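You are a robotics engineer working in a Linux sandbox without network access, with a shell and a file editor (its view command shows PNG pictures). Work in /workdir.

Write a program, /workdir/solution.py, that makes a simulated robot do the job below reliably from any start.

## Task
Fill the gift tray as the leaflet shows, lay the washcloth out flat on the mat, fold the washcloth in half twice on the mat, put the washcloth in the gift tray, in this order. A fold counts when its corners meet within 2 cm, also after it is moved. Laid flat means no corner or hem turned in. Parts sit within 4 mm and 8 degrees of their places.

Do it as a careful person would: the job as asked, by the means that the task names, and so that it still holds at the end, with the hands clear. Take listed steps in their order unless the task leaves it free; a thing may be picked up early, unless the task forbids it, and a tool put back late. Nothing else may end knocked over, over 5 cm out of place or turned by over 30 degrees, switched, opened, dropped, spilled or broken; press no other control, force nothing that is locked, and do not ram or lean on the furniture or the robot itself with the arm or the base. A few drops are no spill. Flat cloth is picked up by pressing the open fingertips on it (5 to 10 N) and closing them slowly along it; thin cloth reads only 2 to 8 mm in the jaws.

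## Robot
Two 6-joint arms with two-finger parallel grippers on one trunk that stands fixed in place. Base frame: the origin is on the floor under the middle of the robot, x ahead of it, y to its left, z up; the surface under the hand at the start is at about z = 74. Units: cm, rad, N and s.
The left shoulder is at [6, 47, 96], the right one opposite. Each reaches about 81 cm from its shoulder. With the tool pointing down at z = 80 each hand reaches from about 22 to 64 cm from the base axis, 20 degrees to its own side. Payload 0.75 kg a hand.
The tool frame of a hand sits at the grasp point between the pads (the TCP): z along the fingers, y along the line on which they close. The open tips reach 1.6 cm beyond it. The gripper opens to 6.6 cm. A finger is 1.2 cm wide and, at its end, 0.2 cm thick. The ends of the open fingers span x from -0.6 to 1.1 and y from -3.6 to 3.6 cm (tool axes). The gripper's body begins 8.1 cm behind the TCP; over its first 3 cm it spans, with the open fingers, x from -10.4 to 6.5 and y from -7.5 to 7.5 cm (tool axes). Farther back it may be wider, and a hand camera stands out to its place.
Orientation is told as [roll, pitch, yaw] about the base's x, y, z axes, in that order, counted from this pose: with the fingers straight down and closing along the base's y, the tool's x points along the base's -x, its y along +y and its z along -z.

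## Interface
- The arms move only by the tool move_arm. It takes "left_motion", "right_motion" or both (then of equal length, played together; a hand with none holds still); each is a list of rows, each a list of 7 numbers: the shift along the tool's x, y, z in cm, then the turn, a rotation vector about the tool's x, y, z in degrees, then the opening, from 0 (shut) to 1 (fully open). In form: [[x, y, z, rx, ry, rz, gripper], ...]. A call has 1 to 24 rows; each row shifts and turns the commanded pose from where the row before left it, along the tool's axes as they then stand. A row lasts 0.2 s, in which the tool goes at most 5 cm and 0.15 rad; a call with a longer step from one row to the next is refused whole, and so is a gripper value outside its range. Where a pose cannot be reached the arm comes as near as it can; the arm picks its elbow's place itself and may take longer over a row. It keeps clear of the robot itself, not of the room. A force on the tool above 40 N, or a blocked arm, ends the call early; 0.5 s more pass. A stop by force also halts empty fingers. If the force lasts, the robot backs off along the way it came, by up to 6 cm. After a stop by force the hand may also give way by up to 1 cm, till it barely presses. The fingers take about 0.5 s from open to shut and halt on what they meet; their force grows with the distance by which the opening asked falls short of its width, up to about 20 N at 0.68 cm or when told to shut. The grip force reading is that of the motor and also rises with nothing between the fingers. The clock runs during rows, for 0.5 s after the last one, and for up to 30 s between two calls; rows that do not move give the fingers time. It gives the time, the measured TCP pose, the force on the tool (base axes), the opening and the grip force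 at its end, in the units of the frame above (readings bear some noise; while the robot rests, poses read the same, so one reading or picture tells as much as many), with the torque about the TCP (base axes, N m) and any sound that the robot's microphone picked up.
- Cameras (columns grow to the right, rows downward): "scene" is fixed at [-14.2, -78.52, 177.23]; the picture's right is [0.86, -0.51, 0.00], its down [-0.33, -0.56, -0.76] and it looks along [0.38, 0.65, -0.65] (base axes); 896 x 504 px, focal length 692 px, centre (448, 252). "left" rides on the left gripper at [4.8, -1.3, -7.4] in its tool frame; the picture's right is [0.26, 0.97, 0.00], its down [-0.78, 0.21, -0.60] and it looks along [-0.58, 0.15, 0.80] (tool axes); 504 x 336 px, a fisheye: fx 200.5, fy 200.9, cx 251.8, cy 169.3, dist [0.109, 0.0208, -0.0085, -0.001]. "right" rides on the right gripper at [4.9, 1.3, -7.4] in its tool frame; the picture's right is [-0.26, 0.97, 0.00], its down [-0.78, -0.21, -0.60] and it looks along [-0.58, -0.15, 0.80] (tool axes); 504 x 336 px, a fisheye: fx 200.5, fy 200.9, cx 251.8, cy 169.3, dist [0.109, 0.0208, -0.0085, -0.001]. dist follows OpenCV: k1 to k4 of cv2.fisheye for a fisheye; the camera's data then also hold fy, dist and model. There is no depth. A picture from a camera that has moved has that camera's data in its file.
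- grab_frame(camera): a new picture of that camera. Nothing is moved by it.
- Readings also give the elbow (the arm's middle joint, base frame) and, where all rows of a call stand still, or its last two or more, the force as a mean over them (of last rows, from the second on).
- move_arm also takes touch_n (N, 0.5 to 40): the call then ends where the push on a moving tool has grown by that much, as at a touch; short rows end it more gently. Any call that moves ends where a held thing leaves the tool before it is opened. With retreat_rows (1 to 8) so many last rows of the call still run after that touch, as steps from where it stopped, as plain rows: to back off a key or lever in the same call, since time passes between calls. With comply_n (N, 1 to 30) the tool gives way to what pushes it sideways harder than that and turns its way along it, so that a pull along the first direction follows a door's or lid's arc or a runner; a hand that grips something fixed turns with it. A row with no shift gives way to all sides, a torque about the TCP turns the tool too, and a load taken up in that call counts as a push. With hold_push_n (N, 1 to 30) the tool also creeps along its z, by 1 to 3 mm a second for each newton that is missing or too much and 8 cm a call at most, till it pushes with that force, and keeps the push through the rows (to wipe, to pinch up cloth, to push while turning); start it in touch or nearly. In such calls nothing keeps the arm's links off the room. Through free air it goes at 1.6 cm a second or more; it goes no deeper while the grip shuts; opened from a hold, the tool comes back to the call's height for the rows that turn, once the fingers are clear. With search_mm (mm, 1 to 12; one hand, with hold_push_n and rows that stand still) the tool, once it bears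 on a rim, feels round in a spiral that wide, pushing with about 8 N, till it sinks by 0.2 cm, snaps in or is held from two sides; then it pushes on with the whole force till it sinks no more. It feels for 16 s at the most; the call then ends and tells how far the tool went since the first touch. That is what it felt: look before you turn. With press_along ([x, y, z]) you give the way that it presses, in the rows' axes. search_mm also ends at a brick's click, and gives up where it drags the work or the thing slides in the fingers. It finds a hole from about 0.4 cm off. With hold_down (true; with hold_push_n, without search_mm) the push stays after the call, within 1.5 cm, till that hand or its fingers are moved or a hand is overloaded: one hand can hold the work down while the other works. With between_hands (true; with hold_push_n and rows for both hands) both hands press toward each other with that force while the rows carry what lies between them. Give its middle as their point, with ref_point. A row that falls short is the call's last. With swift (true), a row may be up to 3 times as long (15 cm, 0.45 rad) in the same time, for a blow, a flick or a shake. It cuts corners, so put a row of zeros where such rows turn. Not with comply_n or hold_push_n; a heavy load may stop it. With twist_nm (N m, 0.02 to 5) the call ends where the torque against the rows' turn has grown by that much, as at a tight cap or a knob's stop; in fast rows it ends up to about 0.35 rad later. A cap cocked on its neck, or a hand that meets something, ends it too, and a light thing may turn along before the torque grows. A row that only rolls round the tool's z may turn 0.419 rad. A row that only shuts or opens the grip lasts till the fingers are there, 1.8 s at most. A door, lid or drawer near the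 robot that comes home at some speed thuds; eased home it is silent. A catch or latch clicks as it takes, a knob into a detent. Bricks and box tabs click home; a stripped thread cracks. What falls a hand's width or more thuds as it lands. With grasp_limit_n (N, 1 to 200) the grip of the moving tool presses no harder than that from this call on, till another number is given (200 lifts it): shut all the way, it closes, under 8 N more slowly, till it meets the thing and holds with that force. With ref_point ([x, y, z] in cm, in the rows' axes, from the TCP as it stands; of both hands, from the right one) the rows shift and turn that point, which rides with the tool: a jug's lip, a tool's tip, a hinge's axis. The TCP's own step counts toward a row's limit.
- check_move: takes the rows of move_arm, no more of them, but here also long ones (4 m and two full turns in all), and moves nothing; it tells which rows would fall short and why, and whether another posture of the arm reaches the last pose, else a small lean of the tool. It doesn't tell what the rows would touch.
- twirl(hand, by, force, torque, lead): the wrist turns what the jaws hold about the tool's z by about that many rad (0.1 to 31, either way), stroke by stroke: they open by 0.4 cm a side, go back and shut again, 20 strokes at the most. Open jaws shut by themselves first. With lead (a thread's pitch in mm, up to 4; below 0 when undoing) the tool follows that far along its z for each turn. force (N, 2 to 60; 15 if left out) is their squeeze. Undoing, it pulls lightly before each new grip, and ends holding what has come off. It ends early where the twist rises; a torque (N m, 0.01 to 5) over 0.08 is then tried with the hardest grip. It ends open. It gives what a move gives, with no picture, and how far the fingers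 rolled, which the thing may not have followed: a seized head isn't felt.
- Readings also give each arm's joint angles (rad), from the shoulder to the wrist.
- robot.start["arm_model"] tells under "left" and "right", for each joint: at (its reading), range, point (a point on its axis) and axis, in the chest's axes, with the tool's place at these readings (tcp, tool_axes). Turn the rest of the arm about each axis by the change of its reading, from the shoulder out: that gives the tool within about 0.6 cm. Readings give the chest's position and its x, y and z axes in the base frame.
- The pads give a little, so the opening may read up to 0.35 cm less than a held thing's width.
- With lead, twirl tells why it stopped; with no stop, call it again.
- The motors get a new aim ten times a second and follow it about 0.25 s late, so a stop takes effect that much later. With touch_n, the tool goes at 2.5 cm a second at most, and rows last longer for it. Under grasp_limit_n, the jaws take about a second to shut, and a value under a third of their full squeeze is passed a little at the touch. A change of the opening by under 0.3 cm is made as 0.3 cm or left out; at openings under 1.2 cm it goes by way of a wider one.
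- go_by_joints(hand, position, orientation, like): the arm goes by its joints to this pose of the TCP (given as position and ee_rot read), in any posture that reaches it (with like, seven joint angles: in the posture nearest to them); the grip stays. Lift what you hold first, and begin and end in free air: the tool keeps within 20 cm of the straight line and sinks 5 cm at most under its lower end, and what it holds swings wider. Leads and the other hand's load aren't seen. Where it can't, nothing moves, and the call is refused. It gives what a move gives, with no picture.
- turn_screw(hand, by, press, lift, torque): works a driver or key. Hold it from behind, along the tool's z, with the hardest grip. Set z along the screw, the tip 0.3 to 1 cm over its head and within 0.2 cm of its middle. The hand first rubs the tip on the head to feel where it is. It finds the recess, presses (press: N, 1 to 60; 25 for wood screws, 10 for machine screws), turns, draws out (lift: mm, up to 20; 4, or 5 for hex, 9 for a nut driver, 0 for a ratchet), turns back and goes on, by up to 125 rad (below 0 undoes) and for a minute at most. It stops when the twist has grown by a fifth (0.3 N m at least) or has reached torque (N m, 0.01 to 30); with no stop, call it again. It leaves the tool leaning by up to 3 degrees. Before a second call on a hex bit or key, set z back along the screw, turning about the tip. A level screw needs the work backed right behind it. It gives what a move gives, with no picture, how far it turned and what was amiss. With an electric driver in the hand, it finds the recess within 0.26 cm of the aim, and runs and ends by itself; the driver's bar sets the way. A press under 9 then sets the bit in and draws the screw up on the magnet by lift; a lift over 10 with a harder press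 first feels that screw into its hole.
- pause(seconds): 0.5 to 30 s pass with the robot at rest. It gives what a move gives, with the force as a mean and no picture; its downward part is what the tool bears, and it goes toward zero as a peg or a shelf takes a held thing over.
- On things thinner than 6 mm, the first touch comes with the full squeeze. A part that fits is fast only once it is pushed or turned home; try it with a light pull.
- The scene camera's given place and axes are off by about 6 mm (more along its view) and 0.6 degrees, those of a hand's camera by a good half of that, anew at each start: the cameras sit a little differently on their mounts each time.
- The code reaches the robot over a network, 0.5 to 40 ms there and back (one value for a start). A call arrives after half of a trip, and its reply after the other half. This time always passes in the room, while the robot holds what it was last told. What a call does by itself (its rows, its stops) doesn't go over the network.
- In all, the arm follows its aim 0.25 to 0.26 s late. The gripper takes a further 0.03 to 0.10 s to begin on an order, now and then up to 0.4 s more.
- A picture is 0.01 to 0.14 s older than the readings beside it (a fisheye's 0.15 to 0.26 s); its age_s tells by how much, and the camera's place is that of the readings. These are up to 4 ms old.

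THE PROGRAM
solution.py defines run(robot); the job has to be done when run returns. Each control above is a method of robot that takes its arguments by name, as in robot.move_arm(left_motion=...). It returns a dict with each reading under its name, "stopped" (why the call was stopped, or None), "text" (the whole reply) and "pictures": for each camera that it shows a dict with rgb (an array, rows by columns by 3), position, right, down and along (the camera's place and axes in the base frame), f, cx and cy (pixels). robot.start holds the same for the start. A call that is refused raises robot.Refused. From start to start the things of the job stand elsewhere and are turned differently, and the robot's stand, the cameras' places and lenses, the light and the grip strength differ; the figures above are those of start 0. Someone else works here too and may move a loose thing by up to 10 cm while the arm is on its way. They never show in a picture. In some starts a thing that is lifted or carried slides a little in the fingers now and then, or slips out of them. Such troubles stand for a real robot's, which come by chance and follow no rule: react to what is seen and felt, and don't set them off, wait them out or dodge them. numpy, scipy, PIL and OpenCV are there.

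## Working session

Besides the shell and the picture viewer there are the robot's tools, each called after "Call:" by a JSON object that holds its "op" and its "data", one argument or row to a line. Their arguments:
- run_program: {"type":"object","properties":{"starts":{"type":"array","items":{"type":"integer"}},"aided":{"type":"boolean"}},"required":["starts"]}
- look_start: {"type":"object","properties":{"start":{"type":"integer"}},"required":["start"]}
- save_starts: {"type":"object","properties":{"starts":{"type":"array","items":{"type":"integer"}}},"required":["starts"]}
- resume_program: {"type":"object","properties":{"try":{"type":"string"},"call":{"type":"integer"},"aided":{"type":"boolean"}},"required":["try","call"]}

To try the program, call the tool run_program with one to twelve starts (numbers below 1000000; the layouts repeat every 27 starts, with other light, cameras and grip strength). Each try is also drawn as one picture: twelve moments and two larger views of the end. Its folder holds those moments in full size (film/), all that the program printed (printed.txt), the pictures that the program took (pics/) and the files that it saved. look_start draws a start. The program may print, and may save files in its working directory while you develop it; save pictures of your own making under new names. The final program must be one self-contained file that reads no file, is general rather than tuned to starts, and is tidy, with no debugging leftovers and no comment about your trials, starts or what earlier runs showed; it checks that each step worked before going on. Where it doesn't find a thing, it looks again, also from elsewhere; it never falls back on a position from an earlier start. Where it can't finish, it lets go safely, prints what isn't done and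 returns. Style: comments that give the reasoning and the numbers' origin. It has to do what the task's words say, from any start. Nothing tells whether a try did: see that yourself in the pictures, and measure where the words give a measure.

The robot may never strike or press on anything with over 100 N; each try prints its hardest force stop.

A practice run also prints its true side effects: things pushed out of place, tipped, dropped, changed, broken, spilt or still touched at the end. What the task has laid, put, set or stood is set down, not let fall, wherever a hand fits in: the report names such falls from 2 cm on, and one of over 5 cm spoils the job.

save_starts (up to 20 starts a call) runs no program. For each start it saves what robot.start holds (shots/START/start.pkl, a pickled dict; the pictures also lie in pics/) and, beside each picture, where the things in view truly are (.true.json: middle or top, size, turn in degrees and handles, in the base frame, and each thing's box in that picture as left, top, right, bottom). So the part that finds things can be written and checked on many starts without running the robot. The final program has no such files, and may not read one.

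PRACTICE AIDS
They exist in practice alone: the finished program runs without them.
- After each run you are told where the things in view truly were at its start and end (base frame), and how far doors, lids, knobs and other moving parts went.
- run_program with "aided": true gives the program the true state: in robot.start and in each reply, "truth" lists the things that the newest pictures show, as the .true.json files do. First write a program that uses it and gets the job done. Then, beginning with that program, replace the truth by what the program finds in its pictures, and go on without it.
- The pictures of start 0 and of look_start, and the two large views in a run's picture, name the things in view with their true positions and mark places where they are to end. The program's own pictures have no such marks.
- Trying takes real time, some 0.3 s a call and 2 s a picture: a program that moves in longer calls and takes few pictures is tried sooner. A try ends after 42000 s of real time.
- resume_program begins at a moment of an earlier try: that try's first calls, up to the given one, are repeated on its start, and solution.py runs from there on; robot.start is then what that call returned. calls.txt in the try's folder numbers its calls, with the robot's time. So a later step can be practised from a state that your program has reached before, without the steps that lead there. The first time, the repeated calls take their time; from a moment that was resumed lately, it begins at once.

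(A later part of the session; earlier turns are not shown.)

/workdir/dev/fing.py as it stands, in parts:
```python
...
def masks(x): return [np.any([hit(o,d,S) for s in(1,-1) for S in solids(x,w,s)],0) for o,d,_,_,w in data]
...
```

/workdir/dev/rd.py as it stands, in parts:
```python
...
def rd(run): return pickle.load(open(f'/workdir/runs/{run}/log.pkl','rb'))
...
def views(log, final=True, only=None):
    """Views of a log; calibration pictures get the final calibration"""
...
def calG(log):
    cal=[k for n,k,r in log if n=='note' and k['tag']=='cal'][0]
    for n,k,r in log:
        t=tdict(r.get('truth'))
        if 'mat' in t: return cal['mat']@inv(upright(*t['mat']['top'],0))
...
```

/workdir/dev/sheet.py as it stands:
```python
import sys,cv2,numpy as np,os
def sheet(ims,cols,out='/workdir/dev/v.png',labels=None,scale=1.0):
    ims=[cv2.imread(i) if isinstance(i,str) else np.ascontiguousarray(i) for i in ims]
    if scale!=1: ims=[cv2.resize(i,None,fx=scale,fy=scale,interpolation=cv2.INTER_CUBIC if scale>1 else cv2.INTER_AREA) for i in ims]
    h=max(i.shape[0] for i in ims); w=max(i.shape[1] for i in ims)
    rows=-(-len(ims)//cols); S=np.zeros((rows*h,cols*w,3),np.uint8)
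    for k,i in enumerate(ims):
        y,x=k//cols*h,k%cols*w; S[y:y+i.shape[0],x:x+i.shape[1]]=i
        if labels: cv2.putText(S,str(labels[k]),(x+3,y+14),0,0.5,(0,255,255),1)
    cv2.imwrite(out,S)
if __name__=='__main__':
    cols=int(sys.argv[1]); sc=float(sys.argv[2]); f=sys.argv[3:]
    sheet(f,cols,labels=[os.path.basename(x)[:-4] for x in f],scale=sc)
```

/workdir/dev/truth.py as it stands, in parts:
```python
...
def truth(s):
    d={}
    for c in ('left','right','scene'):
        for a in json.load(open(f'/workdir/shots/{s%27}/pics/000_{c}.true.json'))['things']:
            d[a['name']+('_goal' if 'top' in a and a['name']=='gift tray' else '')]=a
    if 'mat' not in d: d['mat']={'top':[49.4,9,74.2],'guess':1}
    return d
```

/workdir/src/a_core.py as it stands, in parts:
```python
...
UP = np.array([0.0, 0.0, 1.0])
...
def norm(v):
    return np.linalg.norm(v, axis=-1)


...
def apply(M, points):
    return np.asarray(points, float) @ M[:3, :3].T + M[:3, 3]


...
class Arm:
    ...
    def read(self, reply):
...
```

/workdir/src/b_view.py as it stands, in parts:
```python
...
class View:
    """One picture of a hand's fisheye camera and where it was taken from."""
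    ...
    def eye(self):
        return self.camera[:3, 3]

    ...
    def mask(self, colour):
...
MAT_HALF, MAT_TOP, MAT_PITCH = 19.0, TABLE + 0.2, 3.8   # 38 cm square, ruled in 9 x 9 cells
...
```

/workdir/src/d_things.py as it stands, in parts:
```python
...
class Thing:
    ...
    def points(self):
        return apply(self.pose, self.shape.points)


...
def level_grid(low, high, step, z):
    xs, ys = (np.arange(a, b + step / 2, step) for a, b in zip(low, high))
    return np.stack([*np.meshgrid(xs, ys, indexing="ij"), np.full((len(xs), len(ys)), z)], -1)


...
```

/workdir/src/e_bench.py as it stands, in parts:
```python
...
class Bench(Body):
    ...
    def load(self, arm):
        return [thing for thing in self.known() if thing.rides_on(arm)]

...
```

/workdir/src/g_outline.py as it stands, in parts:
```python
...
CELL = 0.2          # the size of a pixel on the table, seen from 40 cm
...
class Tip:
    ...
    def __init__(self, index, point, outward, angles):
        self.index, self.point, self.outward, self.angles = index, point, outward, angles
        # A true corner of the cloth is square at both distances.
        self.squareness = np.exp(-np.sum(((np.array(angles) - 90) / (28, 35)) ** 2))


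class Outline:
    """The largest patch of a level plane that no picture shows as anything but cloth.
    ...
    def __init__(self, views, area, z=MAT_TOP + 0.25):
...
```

View /workdir/dev/v.png

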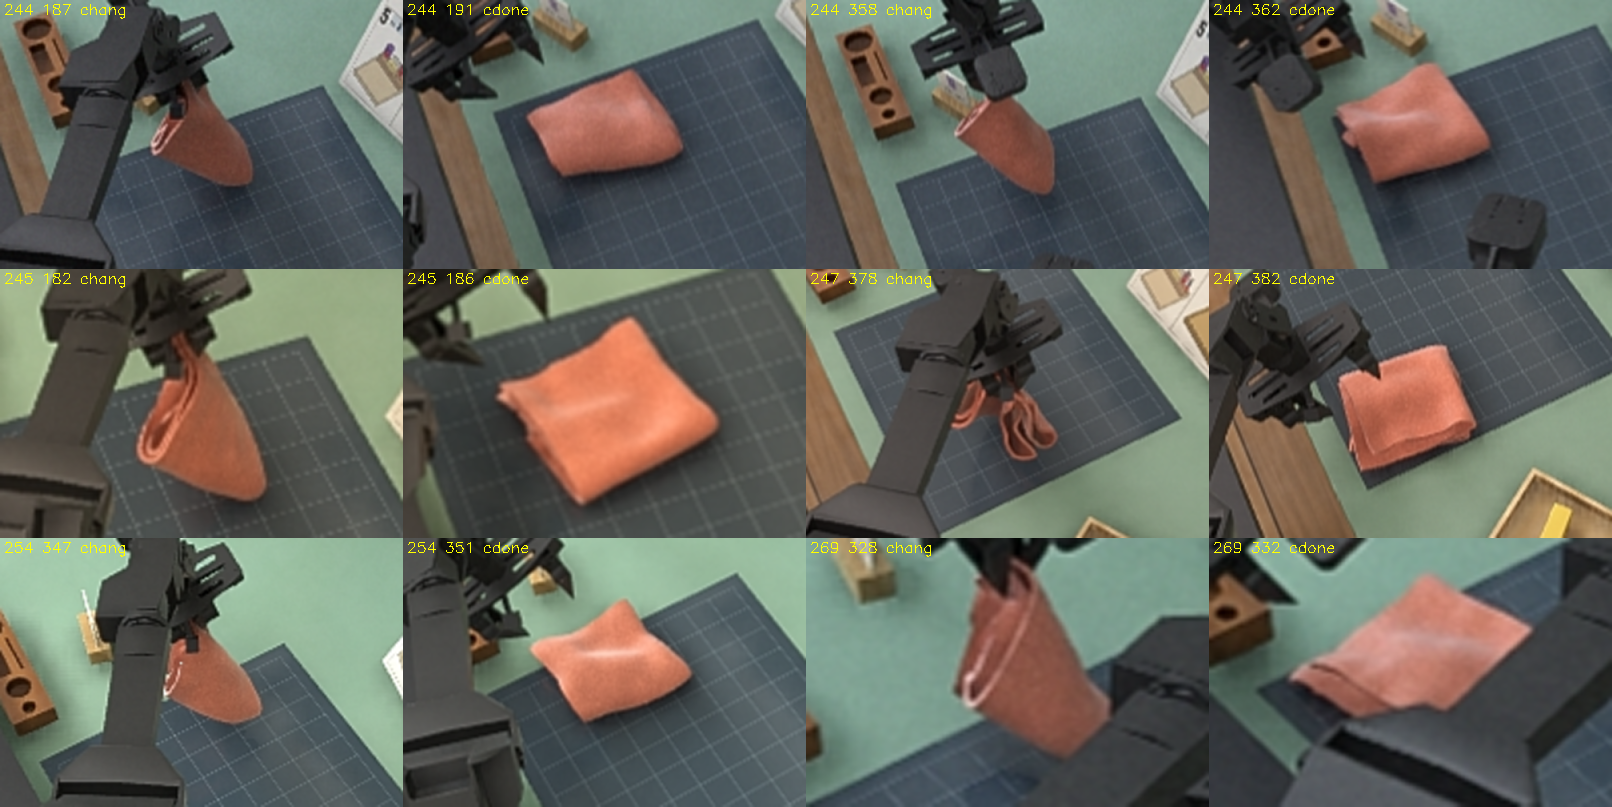

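```bash
cd /workdir; cat > dev/t_f2.py <<'EOF'
import sys,pickle,glob,numpy as np
np.set_printoptions(precision=2,suppress=True,linewidth=220)
R=[]
for f in sorted(sum([glob.glob(f'/workdir/runs/{r}*/log.pkl') for r in sys.argv[1:]],[])):
    S=[k for n,k,r in pickle.load(open(f,'rb')) if n=='note' and k['tag']=='state']; d={}
    for k in S:
        d[k['name']]=k
        if k['name']=='released':
            b=d['before']; u=np.array(b['d']); w=-np.array(b['h']); L=lambda P: np.stack([np.array(P)@u,np.array(P)@w],-1)
            C0=L(b['C']); o=np.argsort(C0[:,0]); A,B=o[:2],o[2:]; C=L(k['C']); t=C[A].mean(0)-C[B].mean(0)
            g=L(d['goal']['goal']); tip=L(d['down']['tip']); st=L(b['start']); pin=L(d['shut']['tip'])
            row=[d['shut']['w'],d['goal']['w'],*t,*(C[A].mean(0)-tip),*(g-C[B].mean(0)),*(tip-g),*(C0[A].mean(0)-L(d['pressed']['tip'])),abs(C0[A[0],0]-C0[A[1],0]),d['pressed']['F'][2],d['down']['tip'][2]-74.2]
            R.append(row); print(f.split('/')[3][-3:],' '.join(f'{x:5.2f}' for x in row))
R=np.array(R); print('    wshut wlift   t_u   t_w top-tip      goal-B       tip-goal     A-pressed     s     F    z'); print('   ',R.mean(0)); print('   ',R.std(0))
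X=np.c_[np.ones(len(R)),R[:,1]]; c=np.linalg.lstsq(X,R[:,4],rcond=None)[0]; print(c,(R[:,4]-X@c).std())
X=np.c_[np.ones(len(R)),np.maximum(0,R[:,1]-0.7)]; c=np.linalg.lstsq(X,R[:,4],rcond=None)[0]; print(c,(R[:,4]-X@c).std())
X=np.c_[np.ones(len(R)),R[:,0]]; c=np.linalg.lstsq(X,R[:,4],rcond=None)[0]; print(c,(R[:,4]-X@c).std())
EOF
python3 dev/t_f2.py 023
```

```text
244  1.09  1.06  0.16  0.30  2.66  4.81  0.41  0.68 -2.92 -5.19 -1.17  4.63  0.74 12.80  2.23
244  0.70  0.67  2.51  0.49  4.43  4.84  0.65  1.05 -2.56 -5.41 -1.03  5.09  1.52  8.30  2.72
245  0.76  0.68  2.21  0.26  4.10  4.66  0.62  1.02 -2.51 -5.42 -0.99  4.97  1.02 11.80  2.76
245  0.96  0.76  2.15 -0.00  4.25  4.42  0.50  0.67 -2.60 -5.09 -1.27  5.05  0.50 12.70  2.48
247  0.61  0.56  2.50 -0.62  4.40  4.55  0.60  0.37 -2.50 -5.54 -1.17  4.72  0.61  9.50  2.54
247  0.52  0.47  1.00 -0.65  2.85  4.09  0.74  0.74 -2.59 -5.48 -0.87  4.67  1.30  9.40  2.65
253  0.56  0.56  2.30 -0.18  4.70  5.00  0.51  0.40 -2.91 -5.58 -1.47  4.51  0.88  9.50  2.48
253  0.96  0.92  0.80 -0.09  3.00  4.76  0.67  0.39 -2.87 -5.23 -1.37  4.73  0.78 14.10  2.21
254  0.60  0.56  2.43  0.58  3.52  4.91  1.57  0.97 -2.66 -5.30 -1.09  5.10  0.67 14.30  2.08
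254  0.60  0.56  1.80 -0.09  3.88  5.00  0.54  0.47 -2.62 -5.56 -1.19  4.89  0.79 13.00  2.49
256  0.82  0.76  3.02 -0.87  5.31  4.43  0.40  0.41 -2.69 -5.71 -1.12  4.73  0.37 12.20  2.65
256  0.60  0.56  2.54 -0.87  4.50  4.03  0.63  0.52 -2.59 -5.42 -0.92  4.70  1.01  9.20  2.38
258  0.68  0.65  2.01 -0.73  3.61  4.79  1.17 -0.02 -2.77 -5.50 -1.15  5.14  0.59 15.20  2.18
258  0.99  0.68  1.50  0.10  3.88  5.08  0.26  0.38 -2.64 -5.36 -1.30  5.17  0.03 12.50  2.64
262  0.88  0.62  1.55  0.69  3.63  5.07  0.37  0.90 -2.44 -5.27 -1.17  5.29  0.60 20.70  2.44
262  0.60  0.57  1.19 -0.24  3.33  5.07  0.97  0.89 -3.11 -6.21 -0.27  4.97  2.36 15.90  2.32
269  0.99  0.82  1.49 -1.06  4.12  4.51  0.18  0.08 -2.81 -5.65 -1.45  4.77  0.19 12.10  2.38
269  0.80  0.70  2.43 -1.29  4.60  4.03  0.50  0.07 -2.66 -5.38 -1.43  4.37  0.23  9.90  2.42
    wshut wlift   t_u   t_w top-tip      goal-B       tip-goal     A-pressed     s     F    z
    [ 0.76  0.68  1.87 -0.24  3.93  4.67  0.63  0.56 -2.69 -5.46 -1.13  4.86  0.79 12.39  2.45]
    [0.17 0.14 0.72 0.57 0.68 0.35 0.32 0.32 0.17 0.24 0.27 0.24 0.53 2.94 0.19]
[ 4.62 -1.02] 0.661747894959508
[ 4.08 -3.3 ] 0.60054492635388
[ 4.38 -0.59] 0.6695664138437374
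```

```bash
cd /workdir; cat src/g_outline.py; sed -n 1,140p src/b_view.py
```

```text
# ---------------------------------------------------------------------------
# The cloth as seen from above
# ---------------------------------------------------------------------------

CLOTH_SIDE = 29.7   # measured on the flat cloth
CELL = 0.2          # the size of a pixel on the table, seen from 40 cm


def cloth_hull(views, area):
    """Points that all pictures show as cloth: the room that it may take."""
    layers = []
    for z in TABLE + np.array([0.5, 2.0, 3.5, 5.0]):
        grid = level_grid(*area, 1.0, z)
        seen, cloth = (sum(view.at(image(view), grid) for view in views) for image in
                       (lambda view: view.clear, lambda view: view.mask("cloth")))
        layers.append(grid[(seen > 1.5) & (cloth > 0.7 * seen)])
    return np.vstack(layers)


class Tip:
    """A convex corner of the outline: its number on the outline, its place, the
    direction in which it points and its angles (degrees) at 2.5 and 6 cm from it."""

    def __init__(self, index, point, outward, angles):
        self.index, self.point, self.outward, self.angles = index, point, outward, angles
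        # A true corner of the cloth is square at both distances.
        self.squareness = np.exp(-np.sum(((np.array(angles) - 90) / (28, 35)) ** 2))


class Outline:
    """The largest patch of a level plane that no picture shows as anything but cloth.
    A part that stands up hides ground from one side only, so two sides give its footprint."""

    def __init__(self, views, area, z=MAT_TOP + 0.25):
        grid = level_grid(*area, CELL, z)
        shown = np.array([view.at(view.clear, grid) > 0.99 for view in views])
        cloth = np.where(shown, [view.at(view.mask("cloth"), grid) for view in views], 1.0).min(0)
        seen = shown.any(0)
        patch = cv2.morphologyEx(np.uint8((cloth > 0.5) & seen), cv2.MORPH_CLOSE, disc(2))
        patch = cv2.morphologyEx(patch, cv2.MORPH_OPEN, disc(1))
        contours = cv2.findContours(patch, cv2.RETR_EXTERNAL, cv2.CHAIN_APPROX_NONE)[0]
        contour = max(contours, key=cv2.contourArea, default=np.zeros((1, 1, 2), np.int32))
        self.area = cv2.contourArea(contour) * CELL ** 2
        columns, rows = contour[:, 0].T
        # Evenly spaced points, anticlockwise, and whether the pictures show what lies beyond each.
        points = gaussian_filter1d(grid[rows, columns], 1.2, axis=0, mode="wrap")
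        lengths = np.cumsum(norm(points - np.roll(points, 1, axis=0)))
        marks = np.arange(0, lengths[-1] + 1e-9, CELL)
        self.points = np.array([np.interp(marks, lengths, axis) for axis in points.T]).T
        open_view = cv2.erode(np.uint8(seen), disc(2), borderValue=0)
        self.real = np.interp(marks, lengths, open_view[rows, columns]) > 0.99
        self.middle = self.points.mean(0)

    def angles(self, distance):
        """The inner angle at each point, between the points so far before and after it."""
        before, after = (np.roll(self.points, int(way * distance / CELL), axis=0) - self.points for way in (1, -1))
        return np.degrees(np.arctan2(np.cross(after, before)[:, 2], (before * after).sum(1))) % 360, unit(unit(before) + unit(after))

    def tips(self):
        (near, inward), (far, _) = self.angles(2.5), self.angles(6.0)
        span = int(2.5 / CELL)
        sharpest = minimum_filter1d(near, 2 * span + 1, mode="wrap")
        whole = minimum_filter1d(self.real, 2 * span + 1, mode="wrap")
        return [Tip(k, self.points[k], -inward[k], (near[k], far[k]))
                for k in np.flatnonzero((near == sharpest) & (near < 140) & whole)]

    def hems(self, step):
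        """Points at even steps along the outline, as tips that are not square at all."""
        along = unit(np.roll(self.points, -8, axis=0) - np.roll(self.points, 8, axis=0))
        return [Tip(k, self.points[k], np.cross(along[k], UP), (180, 180))
                for k in range(0, len(self.points), int(step / CELL)) if self.real[k]]

    def bulge(self, first, second):
        """How far the outline stands out, and in, from the straight line between two of
        its points, going anticlockwise from the first."""
        part = np.roll(self.points, -first, axis=0)[:(second - first) % len(self.points) + 1]
        beside = np.cross(part - part[0], unit(part[-1] - part[0]))[:, 2]
        return beside.max(), -beside.min()

    def chord(self, outward, length):
        """The middle of the foremost line across a corner that is so long, and how far
        behind the corner's tip it lies: half its length, if the corner is square and single."""
        aside = np.cross(UP, outward)
        points = self.points[np.argsort(-self.points @ outward)]
        low, high = np.minimum.accumulate(points @ aside), np.maximum.accumulate(points @ aside)
        k = np.argmax(high - low >= length)
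        return points[k] + ((low[k] + high[k]) / 2 - points[k] @ aside) * aside, (points[0] - points[k]) @ outward

    def box(self):
        """The corners of the four-sided figure whose sides fit the outline, anticlockwise,
        and the farthest that the outline strays from it."""
        corners = cv2.boxPoints(cv2.minAreaRect(np.float32(self.points[:, :2]))).astype(float)
        corners = corners[np.argsort([bearing(corner - corners.mean(0)) for corner in corners])]
        points = self.points[:, :2]
        for _ in range(3):
            along = unit(np.roll(corners, -1, axis=0) - corners)
            normals = np.c_[along[:, 1], -along[:, 0]]
            beside = points @ normals.T - (corners * normals).sum(1)
            lines = []
            for side in range(4):
                own = points[(beside.argmax(1) == side) & self.real]
                own = own if len(own) > 5 else corners[[side, (side + 1) % 4]]
                dx, dy, x, y = cv2.fitLine(np.float32(own), cv2.DIST_HUBER, 0.3, 0.01, 0.01).ravel()
                lines.append(np.cross([x, y, 1.0], [x + dx, y + dy, 1.0]))
            crossings = np.cross(np.roll(lines, 1, axis=0), lines)
            corners = crossings[:, :2] / np.where(np.abs(crossings[:, 2:]) < 1e-6, 1e-6, crossings[:, 2:])
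        stray = max(np.abs(beside.max(1)).max(), cdist(corners, points).min(1).max() - 0.4)
        return np.c_[corners, np.full(4, self.points[0, 2])], stray


# ---------------------------------------------------------------------------
# Pictures
# ---------------------------------------------------------------------------

def finger_solids(width, margin=0.0):
    """Convex hulls of both fingers in the tool frame, as half spaces
    (normal, offset): a taper and the knuckle, fitted to their outlines."""
    solids = []
    for side in (1, -1):
        gap = width / 2
        taper = [[0, -side, 0, -gap], [0, 0, 1, TIP], [1, 0, 0.11, 1.4], [-1, 0, 0.13, 0.65],
                 [0, side, 0.38, gap + 0.86], [0, 0, -1, 7]]
        knuckle = [[0, -side, 0, -gap - 0.5], [0, side, 0, gap + 3.9], [0, 0, 1, -3.0],
                   [1, 0, -0.28, 2.97], [-1, 0, 0, 2.2], [0, 0, -1, 9]]
        solids += [np.array(solid, float) + [0, 0, 0, margin] for solid in (taper, knuckle)]
    return solids


def entry(origin, directions, solid):
    """How far rays go till they enter a convex solid (inf where they miss it)."""
    rate = directions @ solid[:, :3].T
    t = (solid[:, 3] - solid[:, :3] @ origin) / np.where(np.abs(rate) < 1e-9, 1e-9, rate)
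    near, far = np.where(rate < 0, t, 0).max(-1), np.where(rate >= 0, t, np.inf).min(-1)
    return np.where(near < far, near, np.inf)


def sample(image, pixels):
    """Bilinear values at an array of (column, row); zero outside the image."""
    flat = np.float32(pixels).reshape(-1, 2)
    padded = np.pad(flat, ((0, -len(flat) % 1024 + 1024), (0, 0))).reshape(-1, 1024, 2)
    values = cv2.remap(np.float32(image), padded, None, cv2.INTER_LINEAR)
    return values.reshape(-1, *image.shape[2:])[:len(flat)].reshape(pixels.shape[:-1] + image.shape[2:])


def disc(radius):
    return cv2.getStructuringElement(cv2.MORPH_ELLIPSE, (2 * radius + 1,) * 2)


class View:
    """One picture of a hand's fisheye camera and where it was taken from."""

    def __init__(self, picture, camera, arm):
        self.rgb = np.float32(picture["rgb"])
        self.focal = np.array([picture["f"], picture["fy"]])
        self.centre = np.array([picture["cx"], picture["cy"]])
        self.bend = np.r_[picture["dist"][::-1], 1.0]
        self.camera, self.arm, self.q, self.tool = camera, arm, arm.q.copy(), arm.tool
        rows, columns = self.rgb.shape[:2]
        self.pixels = np.stack(np.meshgrid(np.arange(columns), np.arange(rows)), -1)
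        # Usable pixels: inside the lens circle, above the gripper's rail (which
        # crosses the lowest 45 rows) and clear of the fingers.
        coarse = self.pixels[::2, ::2]
        mount = arm.mount()
        directions = self.own_rays(coarse) @ mount[:3, :3].T
        fingers = np.any([np.isfinite(entry(mount[:3, 3], directions, solid))
                          for solid in finger_solids(arm.width, 0.08)], axis=0)
        self.fingers = cv2.resize(np.uint8(fingers), (columns, rows), interpolation=cv2.INTER_NEAREST) > 0
        self.lens = (norm(self.pixels - self.centre) < 245) & (self.pixels[..., 1] < rows - 45)
        self.clear = self.lens & ~self.fingers

    @property
    def eye(self):
        return self.camera[:3, 3]

    def own_rays(self, pixels):
        flat = (np.asarray(pixels, float) - self.centre) / self.focal
        bent = angle = np.maximum(norm(flat), 1e-9)
        for _ in range(10):
            angle = bent / np.polyval(self.bend, np.minimum(angle, 1.4) ** 2)
        return np.concatenate([flat * (np.sin(angle) / bent)[..., None], np.cos(angle)[..., None]], -1)

    def rays(self, pixels):
        return self.own_rays(pixels) @ self.camera[:3, :3].T

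    def project(self, points):
        local = apply(inv(self.camera), points)
        off_axis = np.maximum(norm(local[..., :2]), 1e-9)
        angle = np.arctan2(off_axis, local[..., 2])
        bent = angle * np.polyval(self.bend, np.minimum(angle, 1.4) ** 2)
        return self.centre + self.focal * local[..., :2] * (bent / off_axis)[..., None]

    def on_level(self, pixels, z):
        """Where the pixels' rays meet the height z (far off if they never do)."""
        rays = self.rays(pixels)
        return self.eye + rays * ((z - self.eye[2]) / np.minimum(rays[..., 2], -1e-3))[..., None]

    def at(self, image, points):
        return sample(image, self.project(points))

    def find_table_colour(self):
        """The table is the commonest bright hue within the arms' reach."""
        floor = self.on_level(self.pixels, TABLE)
        near = self.clear & (np.abs(floor[..., 0] - 42) < 22) & (np.abs(floor[..., 1]) < 60)
        colours = cv2.blur(self.rgb, (5, 5))[near] + 1
        colours = colours[colours[:, 1] > 1.04 * colours[:, 0]]
        greenness = colours[:, 1] ** 2 / (colours[:, 0] * colours[:, 2])
        return np.median(colours[greenness > np.percentile(greenness, 90) ** 0.7], axis=0)

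    def balance(self, table_colour):
        """Takes out the camera's cast by the table's colour. In logs of red/green and
        blue/green, grey then lies at (0.18, 0.12) and each colour on a ray from it."""
        self.smooth = cv2.GaussianBlur(self.rgb, (0, 0), 0.8)
        logs = np.log((self.smooth + 2) / (table_colour + 2))
        red, blue = logs[..., 0] - logs[..., 1] - 0.18, logs[..., 2] - logs[..., 1] - 0.12
        # In a bright picture red is the first to clip; it may then be up to 30 % higher.
        clipped = (self.smooth[..., 0] > 250) & (self.smooth[..., 2] < 225)
        red = red + np.log([1.0, 1.15, 1.3], dtype=np.float32)[:, None, None] * clipped
        self.hue, self.chroma, self.light = np.degrees(np.arctan2(blue, red)), np.hypot(red, blue), logs[..., 1]
        self.masks = {}

    def mask(self, colour):
        if colour not in self.masks:
            hue, spread, weakest, strongest, darkest, lightest = COLOURS[colour]
            fits = (np.abs(wrap(self.hue - hue)) <= spread) & (self.chroma >= weakest) & (self.chroma < strongest)
            fits = fits.any(0) & (self.light > darkest) & (self.light < lightest)
            if colour == "white":   # where red has clipped, pale wood differs from white only in blue
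                fits = np.where(self.smooth[..., 0] > 250, self.smooth[..., 2] > 248, fits)
            self.masks[colour] = fits & self.clear
        return self.masks[colour]

    def moved_to(self, tool):
        """This picture's frame at another pose of the hand, to foresee what it would show."""
        view = copy.copy(self)
        view.tool, view.camera = tool, tool @ self.arm.mount()
        return view


# Hue and its spread, then the ranges of chroma and of light (log, against the
# table), measured on the things in bright and dim light.
COLOURS = {
    "table": (-146, 30, 0.11, 0.4, -0.75, 9),
    "mat": (140, 35, 0.05, 0.4, -9, -0.2),
    "cloth": (-18, 14, 0.24, 9, -1.5, 9),
    "walnut": (-43, 10, 0.26, 9, -1.9, 0),
    "wood": (-67, 15, 0.1, 0.5, -1.0, 9),
    "any wood": (-57, 25, 0.1, 9, -1.9, 9),   # the tray with the insert in it
    "yellow": (-86, 16, 0.36, 9, -0.8, 9),
    "purple": (58, 16, 0.18, 9, -1.2, 9),
```

```bash
cd /workdir; python3 - <<'EOF'
s=open('src/g_outline.py').read()
s=s.replace('''    def __init__(self, views, area, z=MAT_TOP + 0.25):
        grid = level_grid(*area, CELL, z)''','''    def __init__(self, views, area, z=MAT_TOP + 0.25, cell=CELL):
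        grid = level_grid(*area, cell, z)''').replace("cv2.contourArea(contour) * CELL ** 2","cv2.contourArea(contour) * cell ** 2")
open('src/g_outline.py','w').write(s)
EOF
cat > dev/t_lay0.py <<'EOF'
exec(open('/workdir/dev/rd.py').read())
# cache: views with truth for the corner estimator
out=[]
for f in sorted(glob.glob('/workdir/runs/023*')):
    run=f.split('/')[-1]; log=rd(run); N_=[k['n'] for n,k,r in log if n=='note' and k['tag']=='view']; G=calG(log)
    S=[k for n,k,r in log if n=='note' and k['tag']=='state' and k['name'] in('before','goal','closeup','cbefore','cdone')]
    ns=[(min(m for m in N_ if m>k['n']) if k['name']=='cdone' else max(m for m in N_ if m<=k['n'])) for k in S]
    V={v.n:v for v in views(log,only=ns)}
    for k,n in zip(S,ns):
        v=V[n]; C=apply(G,v.truth['washcloth']['own_corners'])
        if k['name']=='before':
            u=np.array(k['d']); w=-np.array(k['h']); o=np.argsort(C@u); ref=np.array(k['start'])
            A=sorted(o[:2],key=lambda i:C[i]@w); B=o[2:]   # with the skew the top layer protrudes at A
            fl=[j for j in log if j[0]=='note' and j[1]['tag']=='state' and j[1]['name']=='FLAT' and j[1]['n']<k['n']][-1][1]; F=np.array(fl['C'])
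            A=sorted(o[:2],key=lambda i:-F[i,0]); B=sorted(o[2:],key=lambda i:-F[i,0]); order=[B[0],B[1],A[1],A[0]]   # OB IB IT OT
        v.mask('cloth'); v.masks={'cloth':v.masks['cloth']}
        for a in('hue','chroma','pixels','smooth','truth','lens','fingers'): v.__dict__.pop(a,None) if a!='truth' else None
        v.rgb=np.uint8(v.rgb)
        out.append(dict(run=run[-3:],name=k['name'],n=n,view=v,C=C[order],u=u,w=w))
for o in out: o['view'].arm=None; o['view']=o['view'].__dict__
pickle.dump(out,open('/workdir/dev/cache_corners.pkl','wb')); print(len(out))
EOF
python3 dev/t_lay0.py; ls -la dev/cache_corners.pkl
cat > dev/lay_fit.py <<'EOF'
def fit_layers(view, guesses, first, second, slack, chance, reach=3.0, sigma=0.045, turn=0.05):
    axes, near = np.c_[first, second], guesses.mean((0, 1))
    outline = Outline([view], (near[:2] - 8, near[:2] + 8), near[2], CELL / 2.5)
    spots = outline.points[outline.real] @ axes
    spots = spots[norm(spots - spots[spots.sum(1).argmax()]) < reach]
    seen = (view.eye + (guesses - view.eye) * ((view.eye[2] - near[2]) / (view.eye[2] - guesses[..., 2:]))) @ axes + 0.15
    shift = np.percentile(spots, 85, axis=0) - seen.max(1)
    slant = chance.normal(0, turn, seen.shape).astype(np.float32)
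    for _ in range(2):
        beyond = np.float32(spots[:, None, None] - (seen + shift[:, None]))
        beyond = beyond + slant * beyond[..., ::-1]
        gaps = np.maximum(beyond[..., 0], beyond[..., 1])
        k = gaps.argmin(2)
        gap = np.take_along_axis(gaps, k[..., None], 2)[..., 0]
        facing = np.take_along_axis(beyond[..., 1] > beyond[..., 0], k[..., None], 2)[..., 0]
        if _ == 0:
            shift = shift + np.stack([(gap * m).sum(0) / (m.sum(0) + 1) for m in (~facing, facing)], 1)
    misfit = np.sqrt((gap ** 2).mean(0))
    cost = (misfit / sigma) ** 2 * 0.5 + (norm(shift) / slack) ** 2 / 2
    weight = np.exp(cost.min() - cost)
    picks = chance.choice(len(guesses), len(guesses), p=weight / weight.sum())
    return (guesses + (shift @ axes.T)[:, None])[picks], misfit[picks].mean(), weight.sum() ** 2 / (weight ** 2).sum()
EOF
cat > dev/t_lay1.py <<'EOF'
exec(open('/workdir/dev/rd.py').read()); exec(open('/workdir/dev/lay_fit.py').read())
D=pickle.load(open('/workdir/dev/cache_corners.pkl','rb'))
for o in D: v=View.__new__(View); v.__dict__=o['view']; o['view']=v
ch=np.random.default_rng(0); N=8000
for name in('before','goal'):
    E=[]
    for o in D:
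        if o['name']!=name: continue
        u,w=o['u'],o['w']; C=o['C'][[3,2]] if name=='before' else o['C'][:2]; sg=-1 if name=='before' else 1
        off=ch.normal((0.7,-sg*1.0),(0.55,0.9),(N,2)); d=off@np.array([u,w]); base=np.r_[C.mean(0)[:2]+ch.normal(0,0.7,2),MAT_TOP]
        g=np.stack([base-d/2+0.3*UP,base+d/2+UP*ch.uniform(0.4,1.8,(N,1))],1); t=time.time()
        r,mis,neff=fit_layers(o['view'],g,sg*u,w,2.0,ch); ax=np.c_[u,w]; est=(r[:,1]-r[:,0])@ax; tr=(C[1]-C[0])@ax
        e=np.r_[est.mean(0)-tr,(r.mean((0,1))-C.mean(0))@ax]; E.append(e)
        print(o['run'],o['n'],'true',tr,'est',est.mean(0),'sd',est.std(0),'mean err',e[2:],f'mis {mis:.3f} neff {neff:.0f} t {time.time()-t:.2f}')
    print(name,np.mean(E,0),np.std(E,0))
EOF
python3 dev/t_lay1.py
```

```text
143
-rw-r--r-- 1 agent agent 218359603 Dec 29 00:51 dev/cache_corners.pkl
244 134 true [0.74 1.68] est [0.71 1.69] sd [0.18 0.32] mean err [ 0.15 -0.1 ] mis 0.071 neff 664 t 0.05
244 286 true [1.52 0.86] est [1.2  0.88] sd [0.24 0.19] mean err [ 0.02 -0.17] mis 0.080 neff 536 t 0.04
245 145 true [1.02 1.28] est [1.02 1.25] sd [0.2  0.23] mean err [-0.   -0.12] mis 0.086 neff 671 t 0.04
245 297 true [0.5 1.2] est [0.58 1.15] sd [0.25 0.5 ] mean err [-0.02 -0.23] mis 0.078 neff 1489 t 0.04
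247 168 true [0.61 1.1 ] est [0.57 1.23] sd [0.25 0.54] mean err [-0.    0.12] mis 0.089 neff 1328 t 0.04
247 342 true [1.3 1.5] est [1.2  1.55] sd [0.21 0.26] mean err [-0.09  0.  ] mis 0.081 neff 314 t 0.04
253 131 true [0.88 1.81] est [0.84 1.75] sd [0.18 0.28] mean err [ 0.16 -0.04] mis 0.080 neff 554 t 0.04
253 259 true [0.78 1.41] est [0.65 1.47] sd [0.2  0.42] mean err [ 0.05 -0.04] mis 0.078 neff 1016 t 0.04
254 157 true [0.67 1.12] est [0.62 1.09] sd [0.28 0.5 ] mean err [ 0.04 -0.14] mis 0.085 neff 1482 t 0.04
254 268 true [0.79 1.3 ] est [0.58 1.07] sd [0.26 0.49] mean err [ 0.08 -0.09] mis 0.080 neff 1521 t 0.04
256 172 true [0.37 1.11] est [0.44 1.01] sd [0.38 0.82] mean err [0.04 0.16] mis 0.078 neff 2691 t 0.04
256 303 true [1.01 1.09] est [0.91 1.34] sd [0.24 0.34] mean err [-0.12  0.12] mis 0.086 neff 777 t 0.04
258 145 true [0.59 1.21] est [0.56 1.12] sd [0.25 0.5 ] mean err [ 0.08 -0.15] mis 0.088 neff 1339 t 0.04
258 289 true [-0.03  0.8 ] est [0.38 0.58] sd [0.51 0.92] mean err [ 0.07 -0.18] mis 0.054 neff 3475 t 0.04
262 175 true [0.6 0.9] est [0.59 0.81] sd [0.34 0.58] mean err [ 0.01 -0.26] mis 0.086 neff 2205 t 0.04
262 327 true [2.36 1.62] est [2.17 1.4 ] sd [0.17 0.16] mean err [ 0.05 -0.14] mis 0.128 neff 16 t 0.04
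269 153 true [-0.19  1.  ] est [0.45 0.54] sd [0.53 0.88] mean err [0.19 0.05] mis 0.053 neff 3403 t 0.04
269 253 true [0.23 2.1 ] est [0.42 0.62] sd [0.54 0.91] mean err [0.36 0.53] mis 0.052 neff 3483 t 0.04
before [ 0.01 -0.14  0.06 -0.04] [0.22 0.36 0.1  0.18]
244 141 true [ 0.56 -1.51] est [ 0.47 -0.88] sd [0.36 0.86] mean err [-0.06  0.15] mis 0.091 neff 2740 t 0.04
244 293 true [ 1.05 -1.93] est [ 1.01 -1.64] sd [0.2  0.28] mean err [-0.    0.11] mis 0.100 neff 555 t 0.04
245 152 true [ 0.96 -2.12] est [ 0.99 -1.62] sd [0.23 0.35] mean err [0.08 0.12] mis 0.098 neff 614 t 0.04
245 304 true [ 0.8 -1.2] est [ 0.77 -1.03] sd [0.24 0.44] mean err [ 0.07 -0.05] mis 0.088 neff 1322 t 0.04
247 175 true [ 0.99 -1.31] est [ 0.8  -1.26] sd [0.24 0.44] mean err [ 0.07 -0.18] mis 0.109 neff 995 t 0.04
247 349 true [ 1.5 -1.7] est [ 1.43 -1.3 ] sd [0.22 0.2 ] mean err [-0.01 -0.01] mis 0.093 neff 223 t 0.04
253 138 true [ 0.91 -1.29] est [ 0.77 -1.1 ] sd [0.25 0.47] mean err [-0.03 -0.07] mis 0.102 neff 1187 t 0.04
253 266 true [ 0.52 -0.99] est [ 0.71 -0.9 ] sd [0.29 0.53] mean err [ 0.08 -0.09] mis 0.090 neff 1876 t 0.04
254 164 true [1.95 1.76] est [ 0.44 -0.79] sd [0.46 0.89] mean err [0.85 0.16] mis 0.066 neff 3674 t 0.04
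254 275 true [ 0.71 -0.9 ] est [ 0.7  -0.74] sd [0.33 0.54] mean err [ 0.02 -0.03] mis 0.088 neff 1955 t 0.04
256 179 true [ 0.63 -1.18] est [ 0.57 -0.78] sd [0.34 0.64] mean err [-0.03 -0.07] mis 0.089 neff 2044 t 0.04
256 310 true [ 1.09 -1.21] est [ 1.04 -1.13] sd [0.21 0.28] mean err [ 0.03 -0.15] mis 0.104 neff 620 t 0.04
258 152 true [0.7  0.11] est [ 0.39 -0.67] sd [0.46 0.93] mean err [ 0.27 -0.53] mis 0.063 neff 3724 t 0.04
258 296 true [-0.08 -0.5 ] est [ 0.39 -0.6 ] sd [0.48 0.92] mean err [ 0.03 -0.23] mis 0.057 neff 3627 t 0.03
262 182 true [ 0.39 -1.8 ] est [ 0.37 -0.76] sd [0.47 0.98] mean err [-0.26  0.25] mis 0.088 neff 3785 t 0.04
262 334 true [ 2.02 -2.27] est [ 1.48 -1.77] sd [0.21 0.2 ] mean err [-0.39 -0.07] mis 0.153 neff 110 t 0.04
269 160 true [0.4 0.2] est [ 0.34 -0.76] sd [0.44 0.98] mean err [-0.11 -0.58] mis 0.052 neff 3705 t 0.04
269 260 true [0.6  0.19] est [ 0.44 -0.68] sd [0.43 0.86] mean err [ 0.   -0.57] mis 0.065 neff 3780 t 0.04
goal [-0.15 -0.04  0.03 -0.1 ] [0.38 0.79 0.24 0.24]
```

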